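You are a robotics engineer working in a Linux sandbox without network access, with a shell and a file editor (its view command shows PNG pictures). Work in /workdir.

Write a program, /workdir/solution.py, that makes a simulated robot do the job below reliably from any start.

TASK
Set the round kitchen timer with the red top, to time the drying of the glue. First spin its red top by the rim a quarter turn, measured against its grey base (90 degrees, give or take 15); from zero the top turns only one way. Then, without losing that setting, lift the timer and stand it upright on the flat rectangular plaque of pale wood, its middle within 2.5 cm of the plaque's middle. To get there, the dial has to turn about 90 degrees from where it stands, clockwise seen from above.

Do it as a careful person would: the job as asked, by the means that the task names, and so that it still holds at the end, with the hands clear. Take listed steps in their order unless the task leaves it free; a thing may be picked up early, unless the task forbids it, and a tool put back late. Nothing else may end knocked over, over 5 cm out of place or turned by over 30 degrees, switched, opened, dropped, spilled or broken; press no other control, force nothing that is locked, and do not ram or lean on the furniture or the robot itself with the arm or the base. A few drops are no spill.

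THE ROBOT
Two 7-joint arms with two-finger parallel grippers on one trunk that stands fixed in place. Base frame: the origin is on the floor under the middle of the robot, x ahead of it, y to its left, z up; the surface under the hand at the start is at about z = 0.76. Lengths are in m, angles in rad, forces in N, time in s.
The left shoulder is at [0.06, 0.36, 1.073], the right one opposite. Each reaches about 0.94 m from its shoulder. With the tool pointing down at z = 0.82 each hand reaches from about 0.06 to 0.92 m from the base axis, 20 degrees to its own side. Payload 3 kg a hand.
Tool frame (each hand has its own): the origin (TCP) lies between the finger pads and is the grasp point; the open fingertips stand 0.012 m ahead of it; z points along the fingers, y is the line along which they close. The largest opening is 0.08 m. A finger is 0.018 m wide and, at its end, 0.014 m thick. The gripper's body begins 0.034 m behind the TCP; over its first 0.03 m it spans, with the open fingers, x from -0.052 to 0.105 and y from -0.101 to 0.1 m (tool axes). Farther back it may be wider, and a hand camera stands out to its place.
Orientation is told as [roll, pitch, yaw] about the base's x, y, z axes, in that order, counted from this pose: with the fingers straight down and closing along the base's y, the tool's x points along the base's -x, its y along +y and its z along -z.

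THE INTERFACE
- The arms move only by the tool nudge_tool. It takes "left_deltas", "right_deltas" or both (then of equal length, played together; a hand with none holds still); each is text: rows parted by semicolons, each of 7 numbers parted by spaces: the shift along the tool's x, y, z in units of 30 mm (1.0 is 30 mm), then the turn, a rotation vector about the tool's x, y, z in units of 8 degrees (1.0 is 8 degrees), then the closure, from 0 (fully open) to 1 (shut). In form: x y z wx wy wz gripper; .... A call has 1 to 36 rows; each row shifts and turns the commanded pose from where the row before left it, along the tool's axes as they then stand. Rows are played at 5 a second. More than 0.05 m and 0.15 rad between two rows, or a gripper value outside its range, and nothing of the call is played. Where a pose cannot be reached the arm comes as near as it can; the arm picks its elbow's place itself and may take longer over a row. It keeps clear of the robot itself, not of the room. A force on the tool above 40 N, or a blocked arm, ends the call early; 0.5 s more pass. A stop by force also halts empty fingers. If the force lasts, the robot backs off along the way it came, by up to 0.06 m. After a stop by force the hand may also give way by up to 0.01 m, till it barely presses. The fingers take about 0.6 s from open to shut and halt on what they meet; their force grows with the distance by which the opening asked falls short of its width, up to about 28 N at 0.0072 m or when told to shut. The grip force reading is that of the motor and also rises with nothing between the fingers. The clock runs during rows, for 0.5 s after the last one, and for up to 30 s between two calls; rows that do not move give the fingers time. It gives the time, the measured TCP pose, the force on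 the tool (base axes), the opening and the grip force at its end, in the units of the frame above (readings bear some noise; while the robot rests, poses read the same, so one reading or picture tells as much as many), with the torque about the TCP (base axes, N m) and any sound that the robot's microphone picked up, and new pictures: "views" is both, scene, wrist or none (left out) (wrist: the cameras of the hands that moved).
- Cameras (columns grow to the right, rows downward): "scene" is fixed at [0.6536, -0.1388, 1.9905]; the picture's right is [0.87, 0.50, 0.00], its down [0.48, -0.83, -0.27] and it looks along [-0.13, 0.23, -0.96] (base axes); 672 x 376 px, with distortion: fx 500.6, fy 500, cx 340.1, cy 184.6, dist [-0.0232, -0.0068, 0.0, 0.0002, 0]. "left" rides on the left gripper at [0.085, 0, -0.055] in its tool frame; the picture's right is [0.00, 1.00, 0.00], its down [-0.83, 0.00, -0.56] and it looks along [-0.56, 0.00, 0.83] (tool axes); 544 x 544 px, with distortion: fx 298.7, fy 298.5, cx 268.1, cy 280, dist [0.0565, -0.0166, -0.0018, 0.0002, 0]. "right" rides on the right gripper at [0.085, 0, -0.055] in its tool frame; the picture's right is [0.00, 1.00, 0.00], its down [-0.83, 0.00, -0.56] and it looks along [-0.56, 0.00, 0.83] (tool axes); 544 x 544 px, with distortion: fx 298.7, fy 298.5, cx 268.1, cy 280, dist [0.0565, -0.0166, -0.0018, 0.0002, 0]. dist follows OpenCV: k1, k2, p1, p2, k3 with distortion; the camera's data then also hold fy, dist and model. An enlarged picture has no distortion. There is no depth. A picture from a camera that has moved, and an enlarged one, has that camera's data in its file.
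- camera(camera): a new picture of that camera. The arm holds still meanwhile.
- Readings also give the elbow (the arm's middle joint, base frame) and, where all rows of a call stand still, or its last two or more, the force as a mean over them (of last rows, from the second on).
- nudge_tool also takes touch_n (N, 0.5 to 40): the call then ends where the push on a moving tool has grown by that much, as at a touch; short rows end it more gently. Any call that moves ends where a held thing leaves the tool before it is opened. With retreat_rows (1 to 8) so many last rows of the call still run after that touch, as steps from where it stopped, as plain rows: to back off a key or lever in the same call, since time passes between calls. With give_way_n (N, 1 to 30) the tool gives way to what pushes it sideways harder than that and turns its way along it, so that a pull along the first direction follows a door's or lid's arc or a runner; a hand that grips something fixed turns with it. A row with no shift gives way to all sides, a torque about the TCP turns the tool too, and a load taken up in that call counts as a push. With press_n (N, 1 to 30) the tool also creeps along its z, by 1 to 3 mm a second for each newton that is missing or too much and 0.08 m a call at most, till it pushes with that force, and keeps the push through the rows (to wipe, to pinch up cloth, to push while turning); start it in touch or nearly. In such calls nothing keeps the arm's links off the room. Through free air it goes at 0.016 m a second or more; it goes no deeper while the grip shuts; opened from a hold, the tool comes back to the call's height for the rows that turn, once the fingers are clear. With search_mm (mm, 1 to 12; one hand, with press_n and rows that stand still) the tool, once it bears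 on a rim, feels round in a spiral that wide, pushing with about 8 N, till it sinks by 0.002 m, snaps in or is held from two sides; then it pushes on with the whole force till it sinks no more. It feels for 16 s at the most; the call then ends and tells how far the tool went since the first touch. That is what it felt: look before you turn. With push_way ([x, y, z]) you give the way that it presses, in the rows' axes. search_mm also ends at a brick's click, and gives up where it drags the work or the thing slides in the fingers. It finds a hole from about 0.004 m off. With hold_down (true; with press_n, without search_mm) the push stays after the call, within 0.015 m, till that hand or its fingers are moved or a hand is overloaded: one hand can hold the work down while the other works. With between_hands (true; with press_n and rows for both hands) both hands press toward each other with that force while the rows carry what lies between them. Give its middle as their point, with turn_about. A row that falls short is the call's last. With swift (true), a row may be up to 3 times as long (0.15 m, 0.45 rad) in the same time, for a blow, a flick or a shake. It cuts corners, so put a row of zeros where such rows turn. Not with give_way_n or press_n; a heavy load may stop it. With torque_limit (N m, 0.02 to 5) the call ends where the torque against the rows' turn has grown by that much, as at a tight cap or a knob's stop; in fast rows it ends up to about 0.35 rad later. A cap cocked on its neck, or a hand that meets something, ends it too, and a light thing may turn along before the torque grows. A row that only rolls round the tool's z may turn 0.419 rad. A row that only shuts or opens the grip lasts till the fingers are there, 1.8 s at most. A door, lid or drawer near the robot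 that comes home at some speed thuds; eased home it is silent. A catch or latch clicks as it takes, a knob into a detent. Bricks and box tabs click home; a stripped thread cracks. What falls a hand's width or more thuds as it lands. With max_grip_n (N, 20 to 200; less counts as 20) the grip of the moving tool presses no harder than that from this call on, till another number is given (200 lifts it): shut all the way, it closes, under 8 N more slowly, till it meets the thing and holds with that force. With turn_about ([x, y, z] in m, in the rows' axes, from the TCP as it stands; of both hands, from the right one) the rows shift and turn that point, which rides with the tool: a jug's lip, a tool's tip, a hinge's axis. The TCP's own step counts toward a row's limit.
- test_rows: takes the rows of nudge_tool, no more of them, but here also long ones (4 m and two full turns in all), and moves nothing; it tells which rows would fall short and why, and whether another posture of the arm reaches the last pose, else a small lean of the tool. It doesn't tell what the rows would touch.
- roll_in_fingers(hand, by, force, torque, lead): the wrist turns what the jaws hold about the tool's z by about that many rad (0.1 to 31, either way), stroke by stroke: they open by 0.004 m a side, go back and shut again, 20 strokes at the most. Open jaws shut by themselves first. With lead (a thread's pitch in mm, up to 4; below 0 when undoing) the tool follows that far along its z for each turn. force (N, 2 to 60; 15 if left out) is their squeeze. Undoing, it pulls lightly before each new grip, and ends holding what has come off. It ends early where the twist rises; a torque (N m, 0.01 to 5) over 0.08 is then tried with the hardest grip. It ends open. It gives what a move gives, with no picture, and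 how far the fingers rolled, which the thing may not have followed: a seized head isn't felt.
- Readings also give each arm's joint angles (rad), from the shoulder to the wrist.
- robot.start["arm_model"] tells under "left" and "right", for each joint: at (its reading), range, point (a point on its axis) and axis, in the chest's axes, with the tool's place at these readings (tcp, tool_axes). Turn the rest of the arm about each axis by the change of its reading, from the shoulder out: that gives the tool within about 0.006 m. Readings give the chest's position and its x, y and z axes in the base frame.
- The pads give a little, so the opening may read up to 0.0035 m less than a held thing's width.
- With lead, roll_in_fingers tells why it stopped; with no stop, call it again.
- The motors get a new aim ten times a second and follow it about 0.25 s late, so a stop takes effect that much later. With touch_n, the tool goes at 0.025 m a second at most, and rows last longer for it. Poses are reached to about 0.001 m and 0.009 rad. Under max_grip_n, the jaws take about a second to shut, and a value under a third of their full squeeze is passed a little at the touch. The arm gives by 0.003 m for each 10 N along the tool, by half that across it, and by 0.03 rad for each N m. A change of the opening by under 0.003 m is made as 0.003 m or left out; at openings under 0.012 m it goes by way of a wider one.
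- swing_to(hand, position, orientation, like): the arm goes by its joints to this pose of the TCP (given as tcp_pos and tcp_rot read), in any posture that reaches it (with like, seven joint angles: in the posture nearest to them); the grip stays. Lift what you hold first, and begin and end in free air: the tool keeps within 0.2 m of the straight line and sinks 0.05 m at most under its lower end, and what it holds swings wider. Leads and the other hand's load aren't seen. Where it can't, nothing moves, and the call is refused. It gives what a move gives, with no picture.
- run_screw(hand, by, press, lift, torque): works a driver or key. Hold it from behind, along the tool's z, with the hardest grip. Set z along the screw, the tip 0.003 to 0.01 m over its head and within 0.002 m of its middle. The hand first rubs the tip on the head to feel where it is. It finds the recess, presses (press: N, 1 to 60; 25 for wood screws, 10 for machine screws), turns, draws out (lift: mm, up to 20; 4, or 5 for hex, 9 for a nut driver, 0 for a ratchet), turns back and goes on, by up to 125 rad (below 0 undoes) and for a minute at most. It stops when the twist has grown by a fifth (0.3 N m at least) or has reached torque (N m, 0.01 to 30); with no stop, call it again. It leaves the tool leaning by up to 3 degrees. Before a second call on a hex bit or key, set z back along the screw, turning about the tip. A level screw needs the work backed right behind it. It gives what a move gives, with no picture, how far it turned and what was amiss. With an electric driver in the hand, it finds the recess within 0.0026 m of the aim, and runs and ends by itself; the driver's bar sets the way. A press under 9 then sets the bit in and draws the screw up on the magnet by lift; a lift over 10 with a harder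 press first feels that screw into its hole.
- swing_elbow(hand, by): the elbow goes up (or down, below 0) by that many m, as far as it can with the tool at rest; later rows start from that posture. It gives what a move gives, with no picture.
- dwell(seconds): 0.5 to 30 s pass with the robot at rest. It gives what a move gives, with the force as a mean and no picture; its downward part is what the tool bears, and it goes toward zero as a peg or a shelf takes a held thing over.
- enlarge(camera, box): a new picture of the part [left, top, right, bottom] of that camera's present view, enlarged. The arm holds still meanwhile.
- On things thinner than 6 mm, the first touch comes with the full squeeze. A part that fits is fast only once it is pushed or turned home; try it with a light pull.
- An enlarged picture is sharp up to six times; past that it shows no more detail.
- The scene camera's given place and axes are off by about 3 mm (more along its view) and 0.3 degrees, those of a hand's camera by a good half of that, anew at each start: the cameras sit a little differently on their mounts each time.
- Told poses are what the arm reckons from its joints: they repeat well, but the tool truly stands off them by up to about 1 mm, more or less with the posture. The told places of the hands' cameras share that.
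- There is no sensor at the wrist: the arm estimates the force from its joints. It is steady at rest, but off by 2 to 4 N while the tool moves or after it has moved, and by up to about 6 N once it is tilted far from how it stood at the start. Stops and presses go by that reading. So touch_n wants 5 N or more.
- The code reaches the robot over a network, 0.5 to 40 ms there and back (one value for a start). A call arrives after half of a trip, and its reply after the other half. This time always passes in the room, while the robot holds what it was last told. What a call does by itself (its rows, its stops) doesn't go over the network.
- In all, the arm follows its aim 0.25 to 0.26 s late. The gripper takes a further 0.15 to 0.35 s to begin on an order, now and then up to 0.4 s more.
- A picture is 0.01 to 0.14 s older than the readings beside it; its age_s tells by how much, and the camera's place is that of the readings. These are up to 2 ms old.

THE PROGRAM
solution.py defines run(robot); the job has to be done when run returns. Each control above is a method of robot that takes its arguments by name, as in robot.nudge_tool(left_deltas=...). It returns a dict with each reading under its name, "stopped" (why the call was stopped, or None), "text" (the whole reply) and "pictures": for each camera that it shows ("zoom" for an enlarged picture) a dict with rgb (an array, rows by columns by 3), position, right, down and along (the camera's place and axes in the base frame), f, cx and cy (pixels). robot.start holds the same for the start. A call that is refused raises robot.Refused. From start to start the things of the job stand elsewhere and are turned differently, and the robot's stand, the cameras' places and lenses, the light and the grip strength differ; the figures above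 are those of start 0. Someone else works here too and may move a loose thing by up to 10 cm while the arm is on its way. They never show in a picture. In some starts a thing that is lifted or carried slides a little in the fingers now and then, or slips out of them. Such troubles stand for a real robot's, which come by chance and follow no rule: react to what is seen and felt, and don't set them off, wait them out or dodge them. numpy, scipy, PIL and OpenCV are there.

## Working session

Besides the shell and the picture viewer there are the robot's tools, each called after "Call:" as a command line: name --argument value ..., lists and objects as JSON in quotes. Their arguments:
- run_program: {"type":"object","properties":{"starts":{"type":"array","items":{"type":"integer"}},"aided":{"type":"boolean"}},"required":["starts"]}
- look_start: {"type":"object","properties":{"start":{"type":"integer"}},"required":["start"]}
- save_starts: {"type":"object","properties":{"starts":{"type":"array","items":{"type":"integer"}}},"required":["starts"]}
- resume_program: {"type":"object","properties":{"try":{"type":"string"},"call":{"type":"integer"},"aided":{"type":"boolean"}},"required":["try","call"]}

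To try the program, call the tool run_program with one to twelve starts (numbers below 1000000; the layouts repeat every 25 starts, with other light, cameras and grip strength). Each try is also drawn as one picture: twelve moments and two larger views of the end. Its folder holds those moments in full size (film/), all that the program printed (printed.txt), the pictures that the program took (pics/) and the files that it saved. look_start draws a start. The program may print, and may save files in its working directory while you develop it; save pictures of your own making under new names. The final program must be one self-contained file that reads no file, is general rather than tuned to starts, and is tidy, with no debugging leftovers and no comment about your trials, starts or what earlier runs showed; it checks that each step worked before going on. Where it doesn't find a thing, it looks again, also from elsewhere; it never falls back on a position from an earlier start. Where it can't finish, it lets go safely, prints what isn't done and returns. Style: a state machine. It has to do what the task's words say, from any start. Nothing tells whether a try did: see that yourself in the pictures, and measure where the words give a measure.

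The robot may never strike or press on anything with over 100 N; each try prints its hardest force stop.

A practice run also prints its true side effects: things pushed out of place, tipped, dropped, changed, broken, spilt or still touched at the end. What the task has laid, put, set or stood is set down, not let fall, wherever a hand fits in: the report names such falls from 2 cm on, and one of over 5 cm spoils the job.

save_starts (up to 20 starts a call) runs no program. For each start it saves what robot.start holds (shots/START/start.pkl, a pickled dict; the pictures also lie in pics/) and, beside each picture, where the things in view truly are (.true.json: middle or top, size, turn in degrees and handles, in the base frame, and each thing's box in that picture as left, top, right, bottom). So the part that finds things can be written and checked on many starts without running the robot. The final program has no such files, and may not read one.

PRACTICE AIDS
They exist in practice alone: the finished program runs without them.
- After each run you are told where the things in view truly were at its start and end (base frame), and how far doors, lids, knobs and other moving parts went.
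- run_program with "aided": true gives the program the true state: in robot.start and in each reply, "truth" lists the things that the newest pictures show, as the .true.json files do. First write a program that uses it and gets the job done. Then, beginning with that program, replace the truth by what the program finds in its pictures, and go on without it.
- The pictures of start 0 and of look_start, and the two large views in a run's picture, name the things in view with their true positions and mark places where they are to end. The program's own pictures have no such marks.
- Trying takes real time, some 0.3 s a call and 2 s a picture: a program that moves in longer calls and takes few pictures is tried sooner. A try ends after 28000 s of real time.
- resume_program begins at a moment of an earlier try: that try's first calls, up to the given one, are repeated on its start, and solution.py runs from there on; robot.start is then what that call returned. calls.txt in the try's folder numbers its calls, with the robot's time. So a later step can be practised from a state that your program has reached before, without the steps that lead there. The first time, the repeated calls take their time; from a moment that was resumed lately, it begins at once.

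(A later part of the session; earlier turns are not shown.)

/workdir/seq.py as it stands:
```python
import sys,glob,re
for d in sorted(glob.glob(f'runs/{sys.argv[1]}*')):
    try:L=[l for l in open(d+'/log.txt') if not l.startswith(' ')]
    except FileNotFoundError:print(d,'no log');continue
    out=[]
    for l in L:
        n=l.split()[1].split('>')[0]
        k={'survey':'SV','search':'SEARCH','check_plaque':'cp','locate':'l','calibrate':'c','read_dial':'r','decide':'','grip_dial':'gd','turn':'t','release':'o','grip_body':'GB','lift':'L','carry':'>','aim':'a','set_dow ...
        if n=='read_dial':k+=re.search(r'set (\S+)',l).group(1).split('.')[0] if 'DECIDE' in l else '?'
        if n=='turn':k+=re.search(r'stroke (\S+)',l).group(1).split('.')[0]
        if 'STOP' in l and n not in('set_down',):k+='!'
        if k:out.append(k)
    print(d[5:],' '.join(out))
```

Call:
run_program --starts '[44,45,46,47,48,49,50,51,52,53,54,55]'

```text
start 44: the program ran to its end; ended at 101 s after 79 calls; force stops 0; side effects: none; picture: runs/011_start44/film.png
truly, at the start (base frame, m): dial middle [0.57, 0.228, 0.808], turned to 0.0 degrees (shut 0.0, open 355.0); kitchen timer middle [0.57, 0.228, 0.777], turned 62.0 degrees; wooden plaque middle [0.426, -0.125, 0.764], turned 134.0 degrees; low spacer block middle [0.713, 0.351, 0.768], turned -97.0 degrees; glass mixing mat middle [0.713, 0.218, 0.762], turned -90.0 degrees; vintage label card middle [0.77, 0.412, 0.76], turned -91.0 degrees; coral ranunculus middle [0.806, 0.455, 0.777], turned -90.0 degrees; white daisy middle [0.817, 0.425, 0.769], turned -90.0 degrees; sprig of pearl buds middle [0.85, 0.324, 0.765], turned -90.0 degrees; rolled paper rose middle [0.869, 0.331, 0.768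], turned -90.0 degrees; wooden craft stick middle [0.71, 0.055, 0.761], turned -4.0 degrees; white rosebud middle [0.896, 0.342, 0.774], turned -90.0 degrees; peach daisy middle [0.896, 0.304, 0.784], turned -90.0 degrees; tall support block middle [0.805, 0.639, 0.853], turned -90.0 degrees; peach daisy middle [0.898, 0.418, 0.777], turned -90.0 degrees
truly, at the end (base frame, m): dial middle [0.424, -0.122, 0.817], turned to 84.2 degrees (shut 0.0, open 355.0); kitchen timer middle [0.424, -0.122, 0.786], turned 28.0 degrees; wooden plaque middle [0.426, -0.126, 0.764], turned 134.0 degrees; wooden craft stick middle [0.71, 0.055, 0.761], turned -4.0 degrees; sanding block middle [0.78, -0.23, 0.775], turned 0.0 degrees
truly, parts that move: dial turns from 0 (shut) to 355 (open) degrees: 0 at the start, 0 to 88.3 on the way, 84.2 at the end
Done: the dial reads 85 degrees, and the timer stands 3 mm from the middle of the plaque.

start 45: the program ran to its end; ended at 57 s after 56 calls; force stops 0; side effects: none; picture: runs/011_start45/film.png
truly, at the start (base frame, m): dial middle [0.522, 0.205, 0.808], turned to 0.0 degrees (shut 0.0, open 355.0); kitchen timer middle [0.522, 0.205, 0.777], turned -1.0 degrees; wooden plaque middle [0.568, -0.172, 0.764], turned 30.0 degrees; glass mixing mat middle [0.713, 0.218, 0.762], turned -90.0 degrees; low spacer block middle [0.713, 0.351, 0.768], turned -97.0 degrees; sanding block middle [0.78, -0.23, 0.775], turned 0.0 degrees; wooden craft stick middle [0.71, 0.055, 0.761], turned -4.0 degrees; vintage label card middle [0.77, 0.412, 0.76], turned -91.0 degrees; white daisy middle [0.817, 0.425, 0.769], turned -90.0 degrees; sprig of pearl buds middle [0.85, 0.324, 0.765], turned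 -90.0 degrees
truly, at the end (base frame, m): dial middle [0.569, -0.173, 0.817], turned to 87.5 degrees (shut 0.0, open 355.0); kitchen timer middle [0.569, -0.173, 0.786], turned -14.0 degrees; wooden plaque middle [0.569, -0.172, 0.764], turned 30.0 degrees; sanding block middle [0.78, -0.23, 0.775], turned 0.0 degrees; wooden craft stick middle [0.71, 0.055, 0.761], turned -4.0 degrees; large wooden heart middle [0.859, -0.01, 0.761], turned -85.0 degrees; art brush middle [0.92, -0.156, 0.765], turned 0.0 degrees; art brush middle [0.92, -0.128, 0.765], turned 0.0 degrees; art brush middle [0.92, -0.1, 0.765], turned 0.0 degrees; sponge middle [0.95, -0.235, 0.776]
truly, parts that move: dial turns from 0 (shut) to 355 (open) degrees: 0 at the start, 0 to 93.2 on the way, 87.5 at the end
Done: the dial reads 88 degrees, and the timer stands 1 mm from the middle of the plaque.

start 46: the program ran to its end; ended at 74 s after 60 calls; force stops 0; side effects: none; picture: runs/011_start46/film.png
truly, at the start (base frame, m): dial middle [0.454, -0.089, 0.808], turned to 0.0 degrees (shut 0.0, open 355.0); kitchen timer middle [0.454, -0.089, 0.777], turned 151.0 degrees; wooden plaque middle [0.588, -0.251, 0.764], turned 84.0 degrees; wooden craft stick middle [0.71, 0.005, 0.761], turned -4.0 degrees; glass mixing mat middle [0.713, 0.168, 0.762], turned -90.0 degrees; sanding block middle [0.78, -0.28, 0.775], turned 0.0 degrees; low spacer block middle [0.713, 0.301, 0.768], turned -97.0 degrees
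truly, at the end (base frame, m): dial middle [0.588, -0.254, 0.817], turned to 88.9 degrees (shut 0.0, open 355.0); kitchen timer middle [0.588, -0.254, 0.786], turned 140.0 degrees; wooden plaque middle [0.588, -0.251, 0.764], turned 84.0 degrees; sanding block middle [0.78, -0.28, 0.775], turned 0.0 degrees; wooden craft stick middle [0.71, 0.005, 0.761], turned -4.0 degrees; art brush middle [0.92, -0.206, 0.765], turned 0.0 degrees; large wooden heart middle [0.859, -0.06, 0.761], turned -85.0 degrees; sponge middle [0.95, -0.285, 0.776]; art brush middle [0.92, -0.178, 0.765], turned 0.0 degrees; art brush middle [0.92, -0.15, 0.765], turned 0.0 degrees
truly, parts that move: dial turns from 0 (shut) to 355 (open) degrees: 0 at the start, 0 to 92.5 on the way, 88.9 at the end
Done: the dial reads 89 degrees, and the timer stands 1 mm from the middle of the plaque.

start 47: the program ran to its end; ended at 73 s after 61 calls; force stops 0; side effects: none; picture: runs/011_start47/film.png
truly, at the start (base frame, m): dial middle [0.5, 0.299, 0.808], turned to 0.0 degrees (shut 0.0, open 355.0); kitchen timer middle [0.5, 0.299, 0.777], turned 12.0 degrees; wooden plaque middle [0.43, -0.165, 0.764], turned -76.0 degrees; low spacer block middle [0.663, 0.351, 0.768], turned -97.0 degrees; wooden craft stick middle [0.66, 0.055, 0.761], turned -4.0 degrees; vintage label card middle [0.72, 0.412, 0.76], turned -91.0 degrees; glass mixing mat middle [0.663, 0.218, 0.762], turned -90.0 degrees; coral ranunculus middle [0.756, 0.455, 0.777], turned -90.0 degrees; white daisy middle [0.767, 0.425, 0.769], turned -90.0 degrees; sprig of pearl buds middle [0.8, 0.324, 0.765], turned -90.0 degrees; sanding block middle [0.73, -0.23, 0.775], turned 0.0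 degrees; rolled paper rose middle [0.819, 0.331, 0.768], turned -90.0 degrees; tall support block middle [0.755, 0.639, 0.853], turned -90.0 degrees; large wooden heart middle [0.809, -0.01, 0.761], turned -85.0 degrees; peach daisy middle [0.848, 0.418, 0.777], turned -90.0 degrees; white rosebud middle [0.846, 0.342, 0.774], turned -90.0 degrees
truly, at the end (base frame, m): dial middle [0.43, -0.164, 0.817], turned to 91.8 degrees (shut 0.0, open 355.0); kitchen timer middle [0.43, -0.164, 0.786], turned 6.0 degrees; wooden plaque middle [0.43, -0.166, 0.764], turned -76.0 degrees; wooden craft stick middle [0.66, 0.055, 0.761], turned -4.0 degrees; sanding block middle [0.73, -0.23, 0.775], turned 0.0 degrees
truly, parts that move: dial turns from 0 (shut) to 355 (open) degrees: 0 at the start, 0 to 96 on the way, 91.8 at the end
Done: the dial reads 92 degrees, and the timer stands 1 mm from the middle of the plaque.

start 48: the program ran to its end; ended at 55 s after 54 calls; force stops 0; side effects: none; picture: runs/011_start48/film.png
truly, at the start (base frame, m): dial middle [0.656, -0.087, 0.808], turned to 0.0 degrees (shut 0.0, open 355.0); kitchen timer middle [0.656, -0.087, 0.777], turned 48.0 degrees; wooden plaque middle [0.504, -0.156, 0.764], turned -90.0 degrees; sanding block middle [0.83, -0.23, 0.775], turned 0.0 degrees; wooden craft stick middle [0.76, 0.055, 0.761], turned -4.0 degrees; glass mixing mat middle [0.763, 0.218, 0.762], turned -90.0 degrees
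truly, at the end (base frame, m): dial middle [0.503, -0.157, 0.817], turned to 96.4 degrees (shut 0.0, open 355.0); kitchen timer middle [0.503, -0.157, 0.786], turned 44.0 degrees; wooden plaque middle [0.504, -0.156, 0.764], turned -89.0 degrees; sanding block middle [0.83, -0.23, 0.775], turned 0.0 degrees; wooden craft stick middle [0.76, 0.055, 0.761], turned -4.0 degrees
truly, parts that move: dial turns from 0 (shut) to 355 (open) degrees: 0 at the start, 0 to 99 on the way, 96.4 at the end
Done: the dial reads 97 degrees, and the timer stands 2 mm from the middle of the plaque.

start 49: the program ran to its end; ended at 221 s after 176 calls; force stops 0; side effects: none; picture: runs/011_start49/film.png
truly, at the start (base frame, m): dial middle [0.357, 0.061, 0.808], turned to 0.0 degrees (shut 0.0, open 355.0); kitchen timer middle [0.357, 0.061, 0.777], turned -173.0 degrees; wooden plaque middle [0.503, -0.128, 0.764], turned -35.0 degrees; sanding block middle [0.73, -0.23, 0.775], turned 0.0 degrees; low spacer block middle [0.663, 0.351, 0.768], turned -97.0 degrees; glass mixing mat middle [0.663, 0.218, 0.762], turned -90.0 degrees; vintage label card middle [0.72, 0.412, 0.76], turned -91.0 degrees; sponge middle [0.9, -0.235, 0.776]; sprig of pearl buds middle [0.8, 0.324, 0.765], turned -90.0 degrees; white daisy middle [0.767, 0.425, 0.769], turned -90.0 degrees; coral ranunculus middle [0.756, 0.455, 0.777], turned -90.0 degrees; art brush middle [0.87, -0.156, 0.765], turned 0.0 degrees; rolled paper rose middle [0.819, 0.331, 0.768], turned -90.0 degrees; art brush middle [0.87, -0.128, 0.765], turned 0.0 degrees; peach daisy middle [0.846, 0.304, 0.784], turned -90.0 degrees; white rosebud middle [0.846, 0.342, 0.774], turned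 -90.0 degrees
truly, at the end (base frame, m): dial middle [0.503, -0.129, 0.817], turned to 93.0 degrees (shut 0.0, open 355.0); kitchen timer middle [0.503, -0.129, 0.786], turned 122.0 degrees; wooden plaque middle [0.503, -0.128, 0.764], turned -35.0 degrees; wooden craft stick middle [0.66, 0.055, 0.761], turned -4.0 degrees; large wooden heart middle [0.809, -0.01, 0.761], turned -85.0 degrees; art brush middle [0.87, -0.128, 0.765], turned 0.0 degrees; art brush middle [0.87, -0.156, 0.765], turned 0.0 degrees; art brush middle [0.87, -0.1, 0.765], turned 0.0 degrees; glass mixing mat middle [0.663, 0.218, 0.762], turned -90.0 degrees
truly, parts that move: dial turns from 0 (shut) to 355 (open) degrees: 0 at the start, 0 to 95.7 on the way, 93 at the end
Done: the dial reads 93 degrees, and the timer stands 1 mm from the middle of the plaque.

start 50: the program ran to its end; ended at 79 s after 75 calls; force stops 0; side effects: none; picture: runs/011_start50/film.png
truly, at the start (base frame, m): dial middle [0.581, 0.292, 0.808], turned to 0.0 degrees (shut 0.0, open 355.0); kitchen timer middle [0.581, 0.292, 0.777], turned -124.0 degrees; wooden plaque middle [0.465, -0.042, 0.764], turned 173.0 degrees; low spacer block middle [0.763, 0.401, 0.768], turned -97.0 degrees; wooden craft stick middle [0.76, 0.105, 0.761], turned -4.0 degrees; glass mixing mat middle [0.763, 0.268, 0.762], turned -90.0 degrees; vintage label card middle [0.82, 0.462, 0.76], turned -91.0 degrees; sanding block middle [0.83, -0.18, 0.775], turned 0.0 degrees; coral ranunculus middle [0.856, 0.505, 0.777], turned -90.0 degrees
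truly, at the end (base frame, m): dial middle [0.463, -0.042, 0.817], turned to 85.2 degrees (shut 0.0, open 355.0); kitchen timer middle [0.463, -0.042, 0.786], turned -155.0 degrees; wooden plaque middle [0.466, -0.043, 0.764], turned 173.0 degrees; wooden craft stick middle [0.76, 0.105, 0.761], turned -4.0 degrees
truly, parts that move: dial turns from 0 (shut) to 355 (open) degrees: 0 at the start, 0 to 87.9 on the way, 85.2 at the end
Done: the dial reads 86 degrees, and the timer stands 0 mm from the middle of the plaque.

start 51: the program ran to its end; ended at 161 s after 134 calls; force stops 0; side effects: none; picture: runs/011_start51/film.png
truly, at the start (base frame, m): dial middle [0.461, 0.021, 0.808], turned to 0.0 degrees (shut 0.0, open 355.0); kitchen timer middle [0.461, 0.021, 0.777], turned 163.0 degrees; wooden plaque middle [0.468, -0.149, 0.764], turned 132.0 degrees; glass mixing mat middle [0.663, 0.218, 0.762], turned -90.0 degrees; low spacer block middle [0.663, 0.351, 0.768], turned -97.0 degrees; wooden craft stick middle [0.66, 0.055, 0.761], turned -4.0 degrees; sanding block middle [0.73, -0.23, 0.775], turned 0.0 degrees; vintage label card middle [0.72, 0.412, 0.76], turned -91.0 degrees; sprig of pearl buds middle [0.8, 0.324, 0.765], turned -90.0 degrees; rolled paper rose middle [0.819, 0.331, 0.768], turned -90.0 degrees; white daisy middle [0.767, 0.425, 0.769], turned -90.0 degrees; coral ranunculus middle [0.756, 0.455, 0.777], turned -90.0 degrees; black fine-liner pen middle [0.843, 0.165, 0.765], turned -180.0 degrees; peach daisy middle [0.846, 0.304, 0.784], turned -90.0 degrees; white rosebud middle [0.846, 0.342, 0.774], turned -90.0 degrees; pen cap middle [0.844, 0.11, 0.765], turned -180.0 degrees
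truly, at the end (base frame, m): dial middle [0.468, -0.15, 0.817], turned to 86.2 degrees (shut 0.0, open 355.0); kitchen timer middle [0.468, -0.15, 0.786], turned 130.0 degrees; wooden plaque middle [0.468, -0.148, 0.764], turned 132.0 degrees; sanding block middle [0.73, -0.23, 0.775], turned 0.0 degrees; wooden craft stick middle [0.66, 0.055, 0.761], turned -4.0 degrees; large wooden heart middle [0.809, -0.01, 0.761], turned -85.0 degrees; art brush middle [0.87, -0.156, 0.765], turned 0.0 degrees; art brush middle [0.87, -0.128, 0.765], turned 0.0 degrees
truly, parts that move: dial turns from 0 (shut) to 355 (open) degrees: 0 at the start, 0 to 90.1 on the way, 86.2 at the end
Done: the dial reads 87 degrees, and the timer stands 1 mm from the middle of the plaque.

start 52: the program ran to its end; ended at 94 s after 80 calls; force stops 0; side effects: none; picture: runs/011_start52/film.png
truly, at the start (base frame, m): dial middle [0.513, 0.145, 0.808], turned to 0.0 degrees (shut 0.0, open 355.0); kitchen timer middle [0.513, 0.145, 0.777], turned 24.0 degrees; wooden plaque middle [0.526, -0.094, 0.764], turned 141.0 degrees; low spacer block middle [0.763, 0.351, 0.768], turned -97.0 degrees; glass mixing mat middle [0.763, 0.218, 0.762], turned -90.0 degrees; sanding block middle [0.83, -0.23, 0.775], turned 0.0 degrees; wooden craft stick middle [0.76, 0.055, 0.761], turned -4.0 degrees; vintage label card middle [0.82, 0.411, 0.76], turned -91.0 degrees; coral ranunculus middle [0.856, 0.455, 0.777], turned -90.0 degrees; white daisy middle [0.867, 0.425, 0.769], turned -90.0 degrees; sprig of pearl buds middle [0.9, 0.324, 0.765], turned -90.0 degrees; large wooden heart middle [0.909, -0.01, 0.761], turned -85.0 degrees; rolled paper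 rose middle [0.919, 0.331, 0.768], turned -90.0 degrees
truly, at the end (base frame, m): dial middle [0.524, -0.091, 0.817], turned to 85.6 degrees (shut 0.0, open 355.0); kitchen timer middle [0.524, -0.091, 0.786], turned 10.0 degrees; wooden plaque middle [0.526, -0.095, 0.764], turned 141.0 degrees; wooden craft stick middle [0.76, 0.055, 0.761], turned -4.0 degrees; sanding block middle [0.83, -0.23, 0.775], turned 0.0 degrees; glass mixing mat middle [0.763, 0.218, 0.762], turned -90.0 degrees
truly, parts that move: dial turns from 0 (shut) to 355 (open) degrees: 0 at the start, 0 to 89.6 on the way, 85.6 at the end
Done: the dial reads 86 degrees, and the timer stands 3 mm from the middle of the plaque.

start 53: the program ran to its end; ended at 225 s after 210 calls; force stops 0; side effects: none; picture: runs/011_start53/film.png
truly, at the start (base frame, m): dial middle [0.402, 0.185, 0.808], turned to 0.0 degrees (shut 0.0, open 355.0); kitchen timer middle [0.402, 0.185, 0.777], turned -136.0 degrees; wooden plaque middle [0.577, -0.124, 0.764], turned 33.0 degrees; sanding block middle [0.78, -0.18, 0.775], turned 0.0 degrees; low spacer block middle [0.713, 0.401, 0.768], turned -97.0 degrees; glass mixing mat middle [0.713, 0.268, 0.762], turned -90.0 degrees; vintage label card middle [0.77, 0.462, 0.76], turned -91.0 degrees; coral ranunculus middle [0.806, 0.505, 0.777], turned -90.0 degrees; wooden craft stick middle [0.71, 0.105, 0.761], turned -4.0 degrees; white daisy middle [0.817, 0.475, 0.769], turned -90.0 degrees; art brush middle [0.92, -0.106, 0.765], turned 0.0 degrees; sponge middle [0.95, -0.185, 0.776]; art brush middle [0.92, -0.078, 0.765], turned 0.0 degrees; large wooden heart middle [0.859, 0.04, 0.761], turned -85.0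 degrees; art brush middle [0.92, -0.05, 0.765], turned 0.0 degrees; sprig of pearl buds middle [0.85, 0.374, 0.765], turned -90.0 degrees
truly, at the end (base frame, m): dial middle [0.592, -0.144, 0.817], turned to 84.6 degrees (shut 0.0, open 355.0); kitchen timer middle [0.592, -0.144, 0.786], turned -170.0 degrees; wooden plaque middle [0.59, -0.143, 0.764], turned 31.0 degrees; sanding block middle [0.78, -0.18, 0.775], turned 0.0 degrees; wooden craft stick middle [0.71, 0.105, 0.761], turned -4.0 degrees; large wooden heart middle [0.859, 0.04, 0.761], turned -85.0 degrees; art brush middle [0.92, -0.106, 0.765], turned 0.0 degrees; art brush middle [0.92, -0.078, 0.765], turned 0.0 degrees; sponge middle [0.95, -0.185, 0.776]; art brush middle [0.92, -0.05, 0.765], turned 0.0 degrees
truly, parts that move: dial turns from 0 (shut) to 355 (open) degrees: 0 at the start, 0 to 91.6 on the way, 84.6 at the end
Done: the dial reads 85 degrees, and the timer stands 4 mm from the middle of the plaque.

start 54: the program ran to its end; ended at 75 s after 60 calls; force stops 0; side effects: none; picture: runs/011_start54/film.png
truly, at the start (base frame, m): dial middle [0.472, 0.03, 0.808], turned to 0.0 degrees (shut 0.0, open 355.0); kitchen timer middle [0.472, 0.03, 0.777], turned 158.0 degrees; wooden plaque middle [0.545, -0.099, 0.764], turned 54.0 degrees; sanding block middle [0.78, -0.23, 0.775], turned 0.0 degrees; glass mixing mat middle [0.713, 0.218, 0.762], turned -90.0 degrees; wooden craft stick middle [0.71, 0.055, 0.761], turned -4.0 degrees; low spacer block middle [0.713, 0.351, 0.768], turned -97.0 degrees; vintage label card middle [0.77, 0.412, 0.76], turned -91.0 degrees; black fine-liner pen middle [0.893, 0.165, 0.765], turned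 180.0 degrees; sprig of pearl buds middle [0.85, 0.324, 0.765], turned -90.0 degrees; art brush middle [0.92, -0.156, 0.765], turned 0.0 degrees; sponge middle [0.95, -0.235, 0.776]; pen cap middle [0.894, 0.11, 0.765], turned 180.0 degrees; rolled paper rose middle [0.869, 0.331, 0.768], turned -90.0 degrees; art brush middle [0.92, -0.128, 0.765], turned 0.0 degrees; large wooden heart middle [0.859, -0.01, 0.761], turned -85.0 degrees
truly, at the end (base frame, m): dial middle [0.543, -0.1, 0.817], turned to 95.8 degrees (shut 0.0, open 355.0); kitchen timer middle [0.543, -0.1, 0.786], turned 155.0 degrees; wooden plaque middle [0.545, -0.099, 0.764], turned 54.0 degrees; wooden craft stick middle [0.71, 0.055, 0.761], turned -4.0 degrees; sanding block middle [0.78, -0.23, 0.775], turned 0.0 degrees; large wooden heart middle [0.859, -0.01, 0.761], turned -85.0 degrees; glass mixing mat middle [0.713, 0.218, 0.762], turned -90.0 degrees; art brush middle [0.92, -0.128, 0.765], turned 0.0 degrees; art brush middle [0.92, -0.1, 0.765], turned 0.0 degrees; art brush middle [0.92, -0.156, 0.765], turned 0.0 degrees
truly, parts that move: dial turns from 0 (shut) to 355 (open) degrees: 0 at the start, 0 to 99.8 on the way, 95.8 at the end
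Done: the dial reads 96 degrees, and the timer stands 1 mm from the middle of the plaque.

start 55: the program ran to its end; ended at 68 s after 62 calls; force stops 0; side effects: none; picture: runs/011_start55/film.png
truly, at the start (base frame, m): dial middle [0.495, 0.313, 0.808], turned to 0.0 degrees (shut 0.0, open 355.0); kitchen timer middle [0.495, 0.313, 0.777], turned -137.0 degrees; wooden plaque middle [0.553, -0.072, 0.764], turned 14.0 degrees; low spacer block middle [0.763, 0.401, 0.768], turned -97.0 degrees; wooden craft stick middle [0.76, 0.105, 0.761], turned -4.0 degrees; glass mixing mat middle [0.763, 0.268, 0.762], turned -90.0 degrees; vintage label card middle [0.82, 0.462, 0.76], turned -91.0 degrees; sanding block middle [0.83, -0.18, 0.775], turned 0.0 degrees; coral ranunculus middle [0.856, 0.505, 0.777], turned -90.0 degrees; white daisy middle [0.867, 0.475, 0.769], turned -90.0 degrees; large wooden heart middle [0.909, 0.04, 0.761], turned -85.0 degrees
truly, at the end (base frame, m): dial middle [0.554, -0.072, 0.817], turned to 95.3 degrees (shut 0.0, open 355.0); kitchen timer middle [0.554, -0.072, 0.786], turned -142.0 degrees; wooden plaque middle [0.554, -0.073, 0.764], turned 14.0 degrees; wooden craft stick middle [0.76, 0.105, 0.761], turned -4.0 degrees; sanding block middle [0.83, -0.18, 0.775], turned 0.0 degrees; large wooden heart middle [0.909, 0.04, 0.761], turned -85.0 degrees; glass mixing mat middle [0.763, 0.268, 0.762], turned -90.0 degrees
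truly, parts that move: dial turns from 0 (shut) to 355 (open) degrees: 0 at the start, 0 to 98 on the way, 95.3 at the end
Done: the dial reads 96 degrees, and the timer stands 3 mm from the middle of the plaque.
```

```bash
cd /workdir && python3 seq.py 011
```

```text
011_start44 SV cp l l c l r-0 gd t103 o l r76 gd t18 o l r87 GB L > > > > a d o l r85 v
011_start45 SV cp l c l r0 gd t103 o l r92 GB L > > > > a d o l r88 v
011_start46 SV cp l c l r0 gd t103 o l r91 GB L > > > a d o l r89 v
011_start47 SV cp l c l r0 gd t102 o l r94 GB L > > > > > a d o l r92 v
011_start48 SV cp l c l r0 gd t103 o l r98 GB L > > > a d o l r96 v
011_start49 SV cp l c l r0 gd t102 o l r81 gd t13 o l r85 gd t8 o l r86 gd t7 o l r86 gd t6 o l r86 gd t7 o l r86 gd t7 o l r87 GB L >! >! o l l r94 GB L > > > a d o l r93 v
011_start50 SV cp l c l r0 gd t103 o l r77 gd t17 o l r87 GB L > > > > a d o l r85 v
011_start51 SV cp l c l r0 gd t103 o l r82 gd t12 o l r85 gd t8 o l r86 gd t7 o l r88 GB L! >! o l l l r88 GB L > > > > a d o l r86 v
011_start52 SV cp l c l r0 gd o l l r0 gd t102 o l r88 GB L > > > > a d o l r86 v
011_start53 SV cp l c l r0 gd t103 o l r90 GB L! >! o l l l l r87 GB L > >! >! o l l r84 GB L >! >! o l l r81 GB L > > a d o l r79 GB L > > a d SV cp l r77 gd t17 o l r85 gd t8 o l r87 GB L > > a > > a d o l r85 v
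011_start54 SV cp l c l r0 gd t103 o l r98 GB L > > > a d o l r96 v
011_start55 SV cp l l c l r0 gd t103 o l r97 GB L > > > > a d o l r96 v
```

```bash
cd /workdir && awk '/grip_body/{f=1} f' runs/011_start53/log.txt | cut -c1-210 | grep -v 'decide>' | head -120
```

```text
48.6 grip_body>LIFT r [404 186 796] y0.56 g61.5 T[403.9 186.6 760. ] 0
    50.5 n3 {} [406.3 188.4 834.6] rot[0.002, -0.009, 0.558] F[-2.6, -1.6, 1.6] g0.0 30.4 stopped in row 3 (right hand): the held thing left the tool; the commanded pose is now the measured one
50.5 lift>CARRY r [406 188 835] y0.56 g0.0 T[406.5 188.6 799.6] 0 in [ 0.  0. 35.] STOP row 3 (right hand): the held thing left the tool; the comma
50.5 carry>RELEASE r [406 188 835] y0.56 g0.0 T[406.5 188.6 799.6] 0 in [ 0.  0. 35.] STOP row 3 (right hand): the held thing left the tool; the comma
    52.5 n3 {} [406.3 188.4 834.6] rot[0.002, -0.009, 0.558] F[-1.5, -0.9, 1.2] g79.5 0.0 
    54.0 n5 {} [405.8 187.1 894.8] rot[0.003, -0.012, 0.559] F[-0.4, -1.5, -0.2] g79.5 0.0 
54.0 release>LOCATE r [406 187 895] y0.56 g79.5 T[406.5 188.6 799.6] 0
    54.9 n2 {} [406.5 188.9 894.4] rot[0.0, -0.004, 0.558] F[-1.0, -1.2, -1.1] g79.5 0.1 
    56.5 n5 {} [406.2 188.9 959.8] rot[0.0, -0.004, 0.558] F[-1.2, -0.2, 0.5] g79.5 0.1 
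56.5 locate>LOCATE r [406 189 960] y0.56 g79.5 T[391.8 198.7 760. ] 0
    57.8 n4 {} [392.  198.6 854.5] rot[-0.002, 0.002, 0.56] F[-0.4, -0.3, 0.1] g79.5 0.1 
57.8 locate>LOCATE r [392 199 854] y0.56 g79.5 T[411.1 155.8 761.2] 0
    58.8 n2 {} [392.1 198.4 864.7] rot[-0.002, 0.002, 0.56] F[-0.3, -1.4, -0.7] g79.5 0.1 
    60.0 n3 {} [410.4 155.4 855.7] rot[0.005, 0.004, 0.558] F[-0.4, -0.2, 0.6] g79.5 0.0 
60.0 locate>LOCATE r [410 155 856] y0.56 g79.5 T[421.6 123.7 760.3] 0
    61.0 n2 {} [410.8 156.4 864.3] rot[0.005, 0.003, 0.56] F[-0.3, 0.2, 0.4] g79.5 0.0 
    61.9 n2 {} [421.7 122.8 855.4] rot[-0.004, 0.002, 0.56] F[-0.3, -1.1, 1.0] g79.5 0.0 
61.9 locate>READ_DIAL r [422 123 855] y0.56 g79.5 T[421.2 124.2 760.2] 0
    65.0 n12 {} [421.  124.6 855.1] rot[0.0, 0.003, -0.822] F[-1.0, -0.8, 0.5] g79.5 0.0 
65.0 read_dial>DECIDE r [421 125 855] y-0.82 g79.5 T[421.8 123.6 760.5] 0 set 87.8
    68.0 n12 {} [422.5 123.5 854.8] rot[-0.004, -0.002, 0.562] F[-0.4, -2.3, 1.1] g79.5 0.0 
    71.1 n7 {'touch_n': 8} [421.3 123.9 795.2] rot[0.005, 0.002, 0.561] F[0.3, -0.9, 0.1] g79.5 0.1 
    72.7 n3 {} [421.3 123.9 795.1] rot[0.005, 0.002, 0.561] F[0.6, -0.6, 0.3] g61.5 44.2 
72.7 grip_body>LIFT r [421 124 795] y0.56 g61.5 T[421.8 123.6 760. ] 0
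    73.8 n3 {} [421.2 123.6 825.6] rot[-0.003, 0.0, 0.56] F[-1.5, -1.9, -2.8] g61.5 43.7 
73.8 lift>CARRY r [421 124 826] y0.56 g61.5 T[421.3 123.5 790.6] 0 in [ 0.  0. 35.]
    75.5 n5 {} [473.   39.4 825.2] rot[0.0, -0.002, 0.558] F[-1.0, -0.2, -2.5] g61.5 43.6 
75.5 carry>CARRY r [473  39 825] y0.56 g61.5 T[473.7  40.  789.4] 0 in [-0.8  0.1 35.8]
    77.1 n5 {} [524.8 -36.8 834.5] rot[0.01, -0.011, 0.56] F[-1.1, -0.8, 3.5] g0.0 34.0 stopped in row 4 (right hand): the held thing left the tool; the commanded pose is now the measured one
77.1 carry>CARRY r [525 -37 834] y0.56 g0.0 T[525.9 -35.4 799. ] 0 in [-1.3  0.2 35.5] STOP row 4 (right hand): the held thing left the tool; the comma
77.1 carry>RELEASE r [525 -37 834] y0.56 g0.0 T[525.9 -35.4 799. ] 0 in [-1.3  0.2 35.5] STOP row 4 (right hand): the held thing left the tool; the comma
    79.0 n3 {} [524.8 -37.1 834.1] rot[0.014, -0.011, 0.557] F[1.9, -1.8, 2.7] g79.8 0.1 
    80.3 n4 {} [523.7 -37.4 893.2] rot[0.01, -0.01, 0.559] F[-0.2, -1.6, 0.3] g79.8 0.1 
80.3 release>LOCATE r [524 -37 893] y0.56 g79.8 T[525.9 -35.4 799. ] 0
    81.3 n2 {} [526.2 -35.6 894.3] rot[0.0, -0.005, 0.558] F[-0.6, -2.4, 1.1] g79.8 0.0 
    82.8 n5 {} [525.7 -35.8 959.4] rot[0.0, -0.005, 0.558] F[0.0, -1.5, 0.1] g79.8 0.1 
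82.8 locate>LOCATE r [526 -36 959] y0.56 g79.8 T[502.5  -7.  760. ] 0
    84.2 n4 {} [502.4  -6.9 854.7] rot[0.0, 0.0, 0.558] F[-0.4, -0.1, 0.2] g79.8 0.1 
84.2 locate>READ_DIAL r [502  -7 855] y0.56 g79.8 T[505.4  -3.8 760.5] 0
    87.7 n14 {} [505.4  -3.8 856.4] rot[0.0, 0.0, -1.073] F[-2.1, -2.0, -0.4] g79.8 0.1 
87.7 read_dial>DECIDE r [505  -4 856] y-1.07 g79.8 T[505.8  -3.7 760.4] 0 set 84.2
    91.0 n14 {} [505.7  -3.4 855.2] rot[-0.002, 0.003, 0.555] F[0.1, -0.1, 0.0] g79.8 0.1 
    94.2 n8 {'touch_n': 8} [505.2  -3.9 795.3] rot[-0.002, 0.003, 0.563] F[-0.7, -1.7, 1.2] g79.8 0.1 
    96.2 n3 {} [505.1  -4.1 795.3] rot[-0.002, 0.0, 0.562] F[-0.3, -2.3, 0.4] g61.2 44.2 
96.2 grip_body>LIFT r [505  -4 795] y0.56 g61.2 T[505.8  -3.7 760. ] 0
    97.3 n3 {} [506.1  -3.3 824.8] rot[0.007, 0.0, 0.562] F[-0.2, -0.2, -1.3] g61.2 44.0 
97.3 lift>CARRY r [506  -3 825] y0.56 g61.2 T[506.   -3.1 789.8] 0 in [ 0.  0. 35.]
    99.1 n4 {} [544.  -65.4 834.3] rot[0.007, -0.01, 0.565] F[-1.1, -0.5, 7.0] g0.0 31.1 stopped in row 4 (right hand): the held thing left the tool; the commanded pose is now the measured one
99.1 carry>CARRY r [544 -65 834] y0.57 g0.0 T[545.3 -64.5 798.9] 0 in [-1.2 -0.1 35.4] STOP row 4 (right hand): the held thing left the tool; the comma
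99.1 carry>RELEASE r [544 -65 834] y0.57 g0.0 T[545.3 -64.5 798.9] 0 in [-1.2 -0.1 35.4] STOP row 4 (right hand): the held thing left the tool; the comma
    101.5 n3 {} [544.2 -66.1 835. ] rot[0.005, -0.008, 0.566] F[-1.1, 0.4, 1.0] g80.0 0.1 
    102.8 n4 {} [542.3 -65.5 890.2] rot[0.007, -0.009, 0.565] F[-2.0, -1.9, -0.4] g80.0 0.1 
102.8 release>LOCATE r [542 -66 890] y0.57 g80.0 T[545.3 -64.5 798.9] 0
    103.8 n2 {} [542.9 -64.7 893.7] rot[0.005, -0.009, 0.565] F[-0.2, -0.1, -0.1] g80.0 0.1 
    104.7 n2 {} [545.1 -65.4 893.6] rot[0.004, 0.0, 0.565] F[-0.1, -0.1, 0.1] g80.0 0.1 
    106.2 n5 {} [545.2 -65.3 960.4] rot[0.004, 0.0, 0.565] F[-1.3, -1.2, 0.1] g80.0 0.1 
106.2 locate>LOCATE r [545 -65 960] y0.56 g80.0 T[547.8 -75.6 760. ] 0
    107.6 n4 {} [547.8 -75.4 854.9] rot[-0.005, -0.002, 0.565] F[0.0, -0.5, 1.6] g80.0 0.1 
107.6 locate>READ_DIAL r [548 -75 855] y0.56 g80.0 T[551.6 -73.6 760.4] 0
    111.1 n14 {} [552.2 -73.8 855. ] rot[0.0, 0.004, -1.169] F[0.6, 0.0, 0.5] g80.0 0.0 
111.1 read_dial>DECIDE r [552 -74 855] y-1.17 g80.0 T[552.  -73.7 759.9] 0 set 81.3
    114.5 n14 {} [552.1 -74.3 854.5] rot[-0.005, 0.0, 0.56] F[0.7, -1.8, 0.4] g80.0 0.0 
    117.6 n7 {'touch_n': 8} [551.5 -73.6 795.7] rot[0.004, 0.004, 0.559] F[-1.7, -0.3, -0.9] g80.0 0.1 
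    119.2 n3 {} [551.5 -73.6 795.7] rot[0.004, 0.004, 0.559] F[-1.2, 0.1, -0.9] g61.5 44.0 
119.2 grip_body>LIFT r [552 -74 796] y0.56 g61.5 T[552.  -73.7 760. ] 0
    120.3 n3 {} [552.  -73.5 825.2] rot[-0.006, 0.0, 0.558] F[0.3, -0.3, -2.2] g61.5 44.1 
120.3 lift>CARRY r [552 -74 825] y0.56 g61.5 T[552.1 -73.7 790.2] 0 in [ 0.  0. 35.]
    121.6 n4 {} [ 578.1 -129.1  825.3] rot[0.003, 0.002, 0.558] F[-0.8, -0.9, -1.1] g61.5 44.5 
121.6 carry>CARRY r [ 578 -129  825] y0.56 g61.5 T[ 578.1 -128.5  789.6] 0 in [-0.4  0.5 35.7]
121.6 carry>AIM r [ 578 -129  825] y0.56 g61.5 T[ 578.2 -129.1  790. ] 0 in [-0.2 -0.2 35.3]
121.6 aim>SET_DOWN r [ 578 -129  825] y0.56 g61.5 T[ 578.3 -129.   790. ] 0 P[ 580. -134.] q0.99
    123.8 n11 {'touch_n': 6} [ 578.5 -128.8  804.5] rot[0.003, 0.0, 0.558] F[-1.1, -1.6, 0.3] g61.5 44.2 stopped in row 8 (right hand): the force on the tool changed by as much as was asked; the commanded pose 
123.8 set_down>RELEASE r [ 578 -129  804] y0.56 g61.5 T[ 578.7 -128.6  769.2] 0 STOP row 8 (right hand): the force on the tool changed by as muc
    125.4 n3 {} [ 578.6 -128.8  804.5] rot[0.003, 0.0, 0.558] F[-1.5, -1.5, 0.6] g80.0 0.1 
    126.7 n4 {} [ 577.7 -129.6  864. ] rot[0.003, 0.0, 0.558] F[-1.1, 0.2, -0.8] g80.0 0.1 
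126.7 release>LOCATE r [ 578 -130  864] y0.56 g80.0 T[ 578.7 -128.6  769.2] 0
    127.6 n2 {} [ 578.8 -128.4  864. ] rot[0.003, 0.0, 0.558] F[-1.9, 0.2, -0.3] g80.0 0.1 
127.6 locate>READ_DIAL r [ 579 -128  864] y0.56 g80.0 T[ 579.  -129.   769.4] 0
    131.3 n15 {} [ 579.1 -128.6  864.4] rot[0.003, -0.004, -1.204] F[0.0, -1.1, 2.0] g80.0 0.1 
131.3 read_dial>DECIDE r [ 579 -129  864] y-1.20 g80.0 T[ 579.2 -129.   769.2] 0 set 79.8
    134.9 n15 {} [ 579.6 -128.6  864.3] rot[-0.002, 0.002, 0.557] F[0.0, -1.8, 1.7] g80.0 0.1 
    138.0 n8 {'touch_n': 8} [ 578.4 -128.7  803.8] rot[0.0, -0.002, 0.56] F[-0.8, -0.2, 0.4] g80.0 0.1 
    140.1 n3 {} [ 578.5 -128.8  803.9] rot[0.0, -0.002, 0.56] F[-0.4, 0.0, 0.5] g61.5 44.0 
140.1 grip_body>LIFT r [ 578 -129  804] y0.56 g61.5 T[ 579.2 -129.   769. ] 0
    141.2 n3 {} [ 579.1 -128.9  825. ] rot[0.0, -0.002, 0.56] F[1.0, -1.8, -0.6] g61.5 44.1 
141.2 lift>CARRY r [ 579 -129  825] y0.56 g61.5 T[ 579.2 -128.9  790. ] 0 in [ 0.  0. 35.]
    142.6 n4 {} [551.4 -74.5 825.5] rot[0.005, 0.002, 0.56] F[1.6, -0.9, -1.6] g61.5 44.2 
142.6 carry>CARRY r [551 -74 826] y0.56 g61.5 T[551.7 -74.1 790.8] 0 in [-0.5  0.  34.7]
142.6 carry>AIM r [551 -74 826] y0.56 g61.5 T[552.2 -74.2 790.4] 0 in [-0.9 -0.4 35.1]
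142.6 aim>SET_DOWN r [551 -74 826] y0.56 g61.5 T[552.2 -74.2 790.4] 0 P[ 580. -134.] q0.99
    145.1 n11 {'touch_n': 6} [551.5 -74.3 795. ] rot[-0.002, 0.0, 0.56] F[0.4, -1.0, -0.3] g61.5 43.4 stopped in row 10 (right hand): the force on the tool changed by as much as was asked; the commanded pose no
    146.5 n3 {} [551.5 -74.4 795. ] rot[-0.002, -0.002, 0.56] F[0.2, -1.0, 0.4] g80.0 0.1 
146.5 set_down>SURVEY r [552 -74 795] y0.56 g80.0 T[552.5 -74.2 759.9] 0
    147.4 n2 {} [ 330.1  499.4 1099.8] rot[-0.002, -0.002, -0.801] F[-0.4, -1.7, 0.4] g80.0 0.1 
    149.9 n10 {} [550.7 -74.  959.8] rot[-0.002, -0.002, 0.56] F[0.0, -1.5, -0.2] g80.0 0.0 
    153.2 n14 {} [ 330.2 -500.3 1100.3] rot[0.003, -0.003, 0.8] F[0.9, -1.6, 0.9] g80.0 0.1 
153.2 survey>CHECK_PLAQUE r [ 330 -500 1100] y0.80 g80.0 T[548.8 -70.9 760. ] 0 C[([0.58, -0.13], 0.91)]
    156.6 n13 {} [ 563.5 -140.1  957.4] rot[-0.005, 0.007, 0.412] F[-1.3, -0.8, 1.2] g80.0 0.0 
156.6 check_plaque>LOCATE r [ 564 -140  957] y0.41 g80.0 T[548.8 -70.9 760. ] 0 P[ 582. -134.] q0.96
    158.2 n5 {} [549.4 -70.7 855. ] rot[0.0, -0.002, 0.414] F[-0.7, -1.1, -1.1] g80.0 0.0 
158.2 locate>READ_DIAL r [549 -71 855] y0.41 g80.0 T[551.9 -74.3 760.3] 0
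    161.5 n13 {} [551.5 -74.4 856.1] rot[0.007, 0.002, -1.169] F[-1.1, -0.3, 0.3] g80.0 0.0 
161.5 read_dial>DECIDE r [552 -74 856] y-1.17 g80.0 T[552.  -74.6 760.1] 0 set 77.5
    165.1 n15 {} [552.1 -75.  853.8] rot[0.002, 0.006, 0.676] F[0.7, -0.5, -1.6] g80.0 0.1 
    167.5 n6 {'touch_n': 8} [551.9 -74.2 813.2] rot[-0.002, 0.0, 0.674] F[-0.7, -0.1, -1.6] g80.0 0.0 
    169.2 n3 {} [551.9 -74.2 813.3] rot[-0.002, 0.0, 0.674] F[-1.0, -0.1, -1.4] g61.0 44.7 
169.2 grip_dial>TURN r [552 -74 813] y0.67 g61.0 T[552.  -74.6 760. ] 0
    170.9 n6 {'press_n': 20.0} [553.6 -73.1 813.1] rot[0.0, -0.009, 0.372] F[-1.9, -0.3, 19.3] g61.0 44.0 
170.9 turn>RELEASE r [554 -73 813] y0.37 g61.0 T[552.  -74.6 760. ] 0 stroke 17.2 F[-1.9, -0.3, 19.3]
    173.0 n3 {} [553.5 -73.2 813.1] rot[-0.002, -0.009, 0.372] F[0.6, -0.1, 0.4] g80.0 0.0 
    174.3 n4 {} [551.3 -73.7 845.3] rot[-0.007, -0.002, 0.37] F[-0.4, -0.4, -0.2] g80.0 0.1 
174.3 release>LOCATE r [551 -74 845] y0.37 g80.0 T[552.  -74.6 760. ] 0
    175.2 n2 {} [551.4 -73.9 855.3] rot[-0.007, -0.002, 0.372] F[-0.4, -1.8, 0.8] g80.0 0.1 
    176.1 n2 {} [551.8 -74.4 855.2] rot[0.002, 0.003, 0.37] F[-0.3, -1.6, 0.5] g80.0 0.1 
176.1 locate>READ_DIAL r [552 -74 855] y0.37 g80.0 T[553.5 -73.3 760. ] 0
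    179.4 n13 {} [554.1 -73.4 855.3] rot[-0.002, 0.004, -1.215] F[-1.2, -0.7, -0.8] g80.0 0.2 
179.4 read_dial>DECIDE r [554 -73 855] y-1.21 g80.0 T[553.7 -73.4 760.1] 0 set 85.8
    183.0 n15 {} [554.3 -73.1 855.1] rot[0.0, -0.005, 0.601] F[-1.6, -0.9, 0.2] g80.0 0.0 
    185.4 n6 {'touch_n': 8} [553.5 -74.3 813.1] rot[-0.002, 0.0, 0.594] F[-0.8, -0.5, -0.4] g80.0 0.1 
    187.5 n3 {} [553.4 -74.1 813.1] rot[-0.002, 0.0, 0.594] F[-0.5, 0.1, -0.1] g61.0 43.7 
```

```bash
cd /workdir && for d in runs/011_*; do echo $d $(grep -B1 'grip_body>LIFT' $d/log.txt | head -1 | awk '{print $NF, $(NF-1)}') $(grep -E '^[0-9.]+ carry' $d/log.txt | grep -o 'in \[[^]]*\]' | tr -s ' ' | tr '\n' ' '); done; for s in 49 51; do awk '/grip_body/{f=1} f' runs/011_start$s/log.txt | cut -c1-170 | grep -v 'decide>' | head -24; done
```

```text
runs/011_start44 41.2 g61.6 in [-1.6 -0.9 36.4] in [-1. -0.7 36.4] in [-0.9 -0.6 36.2] in [-1.3 -1.6 36.3]
runs/011_start45 41.1 g61.3 in [ 0. 0.2 36.4] in [ 0.5 -0.3 36.1] in [ 0.7 -0.1 35.8] in [ 0.9 -0.2 35.1]
runs/011_start46 28.8 g61.7 in [-1. -0.6 36.2] in [-1.6 -0.5 36. ] in [-1.2 -0.4 35.8]
runs/011_start47 31.8 g61.2 in [-1. 0.3 35.2] in [-0.1 0.1 35.1] in [-0.7 -0.1 34.5] in [-0.7 0. 34.8] in [-1.1 0.1 35.1]
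runs/011_start48 26.1 g61.5 in [-0.5 -1.3 35.3] in [-0.1 -0.9 35.5] in [-0.3 -1.2 35.5]
runs/011_start49 37.0 g61.1 in [-0.6 0. 35.3] in [-0.6 0. 35.3] in [-1.1 0.4 35.7] in [-1.2 0.3 35.6] in [-0.9 0.6 35.9]
runs/011_start50 34.9 g61.6 in [-1.7 -0. 37.4] in [-2.3 0. 36.8] in [-1.5 -0.2 36.2] in [-0.8 0.2 36.1]
runs/011_start51 40.1 g61.5 in [ 0. 0. 35.] in [ 0.6 -0.7 35.2] in [ 0.7 -0.7 35.8] in [ 0.5 -0.6 35.7] in [-0.3 -0.5 35.8]
runs/011_start52 43.9 g61.5 in [-1.8 -0.3 36.4] in [-1.4 -0. 36. ] in [-1.4 0.2 35.8] in [-1.5 -0.1 35.8]
runs/011_start53 43.5 g61.5 in [ 0. 0. 35.] in [-0.8 0.1 35.8] in [-1.3 0.2 35.5] in [-1.3 0.2 35.5] in [-1.2 -0.1 35.4] in [-1.2 -0.1 35.4] in [-0.4 0.5 35.7] in [-0.2 -0.2 35.3] in [-0.5 0. 34.7] in [-0.9 -0.4 35.1] in [-1.5 -0.3 35.3] in [-0.5 -0.1 55.3] in [ 1.4 0.5 53.2] in [ 0.4 0.8 53.6]
runs/011_start54 36.4 g61.4 in [ 0.2 0.6 35.9] in [-0.3 0.9 35.4] in [ 0.1 0.4 35.7]
runs/011_start55 28.3 g61.5 in [-0.8 0. 35.1] in [-0.9 -0.3 35.2] in [-1. 0. 35.3] in [-1. -0.6 35.1]
186.4 grip_body>LIFT r [369  72 795] y2.53 g61.1 T[369.6  73.1 760. ] 0
    187.7 n4 {} [370.   73.4 824.5] rot[0.002, 0.003, 2.532] F[0.4, -1.4, -2.1] g61.1 36.9 
187.7 lift>CARRY r [370  73 824] y2.53 g61.1 T[370.   73.3 789.5] 0 in [ 0.  0. 35.]
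    189.3 n6 {} [436.5 -28.9 825. ] rot[-0.001, -0.002, 2.532] F[0.7, -1.7, 1.4] g32.3 0.1 stopped in row 6 (right hand): the held thing left the tool; the commanded pose
189.3 carry>CARRY r [436 -29 825] y2.53 g32.3 T[435.9 -28.5 789.7] 0 in [-0.6  0.  35.3] STOP row 6 (right hand): the held thing left the tool; the comma
189.3 carry>RELEASE r [436 -29 825] y2.53 g32.3 T[435.9 -28.5 789.7] 0 in [-0.6  0.  35.3] STOP row 6 (right hand): the held thing left the tool; the comma
    191.2 n3 {} [436.9 -28.5 824.9] rot[0.0, 0.0, 2.532] F[0.7, -0.1, 0.0] g79.8 0.0 
    192.5 n4 {} [436.3 -28.7 884.9] rot[0.0, 0.0, 2.532] F[-0.6, -1.1, -0.7] g79.8 0.1 
192.5 release>LOCATE r [436 -29 885] y2.53 g79.8 T[435.9 -28.5 789.7] 0
    193.4 n2 {} [436.3 -28.7 884.7] rot[0.0, 0.0, 2.532] F[-0.7, -1.1, -0.7] g79.8 0.1 
193.4 locate>LOCATE r [436 -29 885] y2.53 g79.8 T[403.9   8.8 759.7] 0
    194.6 n3 {} [403.6   9.  854.8] rot[0.0, 0.0, 2.532] F[-0.3, -0.4, 1.0] g79.8 0.0 
194.6 locate>READ_DIAL r [404   9 855] y2.53 g79.8 T[403.7   8.8 759.9] 0
    197.0 n9 {} [403.3   8.8 854.5] rot[0.0, 0.002, -2.716] F[0.6, -0.6, -1.1] g79.8 0.0 
197.0 read_dial>DECIDE r [403   9 854] y3.57 g79.8 T[403.8   8.7 760.2] 0 set 94.8
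    199.4 n9 {} [404.4   8.9 855.4] rot[-0.002, -0.004, 2.531] F[0.1, 0.4, -0.7] g79.8 0.1 
    202.5 n8 {'touch_n': 8} [404.    8.2 795.1] rot[0.007, 0.002, 2.533] F[0.1, -0.7, 0.1] g79.8 0.1 
    204.0 n3 {} [403.9   8.2 795.1] rot[0.005, 0.001, 2.533] F[-0.4, -0.7, 0.1] g61.1 36.9 
204.0 grip_body>LIFT r [404   8 795] y2.53 g61.1 T[403.8   8.7 760. ] 0
    205.1 n3 {} [403.5   9.  825.5] rot[0.0, 0.0, 2.532] F[-0.9, -0.5, -2.4] g61.1 36.9 
205.1 lift>CARRY r [404   9 826] y2.53 g61.1 T[403.5   9.  790.5] 0 in [ 0.  0. 35.]
    206.7 n5 {} [453.4 -61.2 825.4] rot[0.0, 0.0, 2.532] F[1.9, -0.7, -2.0] g61.1 37.2 
206.7 carry>CARRY r [453 -61 825] y2.53 g61.1 T[452.3 -61.  789.7] 0 in [-1.1  0.4 35.7]
    208.2 n5 {} [ 502.9 -130.5  825.6] rot[0.0, 0.0, 2.532] F[-0.9, -0.6, -2.0] g61.1 37.1 
117.6 grip_body>LIFT r [472  26 795] y2.32 g61.5 T[472.5  26.7 760. ] 0
    119.5 n4 {} [474.8  27.9 834.5] rot[-0.003, -0.002, 2.327] F[1.7, -0.9, 4.5] g0.0 30.4 stopped in row 4 (right hand): the held thing left the tool; the commanded pose
119.5 lift>CARRY r [475  28 834] y2.33 g0.0 T[474.8  28.  799.5] 0 in [ 0.  0. 35.] STOP row 4 (right hand): the held thing left the tool; the comma
119.5 carry>RELEASE r [475  28 834] y2.33 g0.0 T[474.8  28.  799.5] 0 in [ 0.  0. 35.] STOP row 4 (right hand): the held thing left the tool; the comma
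    121.7 n3 {} [474.7  27.7 834.6] rot[-0.002, 0.0, 2.327] F[1.4, 0.2, -0.8] g79.6 0.0 
    123.0 n4 {} [473.7  27.9 892.3] rot[-0.003, -0.002, 2.327] F[1.1, -0.3, -1.0] g79.6 0.0 
123.0 release>LOCATE r [474  28 892] y2.33 g79.6 T[474.8  28.  799.5] 0
    123.9 n2 {} [474.5  27.9 894.3] rot[-0.002, -0.002, 2.327] F[0.9, 0.1, -0.7] g79.6 0.0 
    125.4 n5 {} [474.1  28.2 960. ] rot[0.0, 0.007, 2.328] F[0.8, 0.7, -0.8] g79.6 0.0 
125.4 locate>LOCATE r [474  28 960] y2.33 g79.6 T[487.5  38.6 760. ] 0
    126.7 n4 {} [488.2  38.9 854.9] rot[-0.002, -0.002, 2.328] F[-0.1, -1.1, -0.7] g79.6 0.1 
    128.7 n7 {} [487.5  38.2 959.8] rot[-0.002, -0.002, 2.328] F[1.0, 0.5, -0.8] g79.6 0.0 
128.7 locate>LOCATE r [488  38 960] y2.33 g79.6 T[494.1 126.8 760. ] 0
    130.3 n5 {} [494.7 127.6 855.4] rot[-0.002, 0.0, 2.328] F[0.0, 0.5, 0.2] g79.6 0.0 
130.3 locate>READ_DIAL r [495 128 855] y2.33 g79.6 T[491.3 130.9 760.3] 0
    133.5 n13 {} [491.  130.8 855.2] rot[0.003, -0.002, -2.447] F[1.0, -0.9, -0.8] g79.6 0.1 
133.5 read_dial>DECIDE r [491 131 855] y3.84 g79.6 T[491.3 131.3 760.3] 0 set 88.5
    136.7 n13 {} [491.4 130.6 855.1] rot[0.004, -0.002, 2.318] F[0.8, -0.9, -0.4] g79.6 0.2 
    139.8 n8 {'touch_n': 8} [491.8 132.3 794.9] rot[-0.004, 0.003, 2.32] F[1.1, 0.1, 0.8] g79.6 0.0 
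    141.5 n3 {} [490.7 132.3 794.9] rot[-0.004, 0.003, 2.32] F[1.4, 0.5, 0.0] g61.5 39.9 
141.5 grip_body>LIFT r [491 132 795] y2.32 g61.5 T[491.3 131.3 760. ] 0
    142.8 n4 {} [491.7 130.9 825.4] rot[0.004, -0.002, 2.319] F[0.6, 0.0, -3.0] g61.5 39.9 
142.8 lift>CARRY r [492 131 825] y2.32 g61.5 T[491.5 130.9 790.4] 0 in [ 0.  0. 35.]
    144.4 n5 {} [483.5  37.  824.6] rot[-0.002, -0.002, 2.321] F[1.2, -0.5, -2.2] g61.5 39.6 
```

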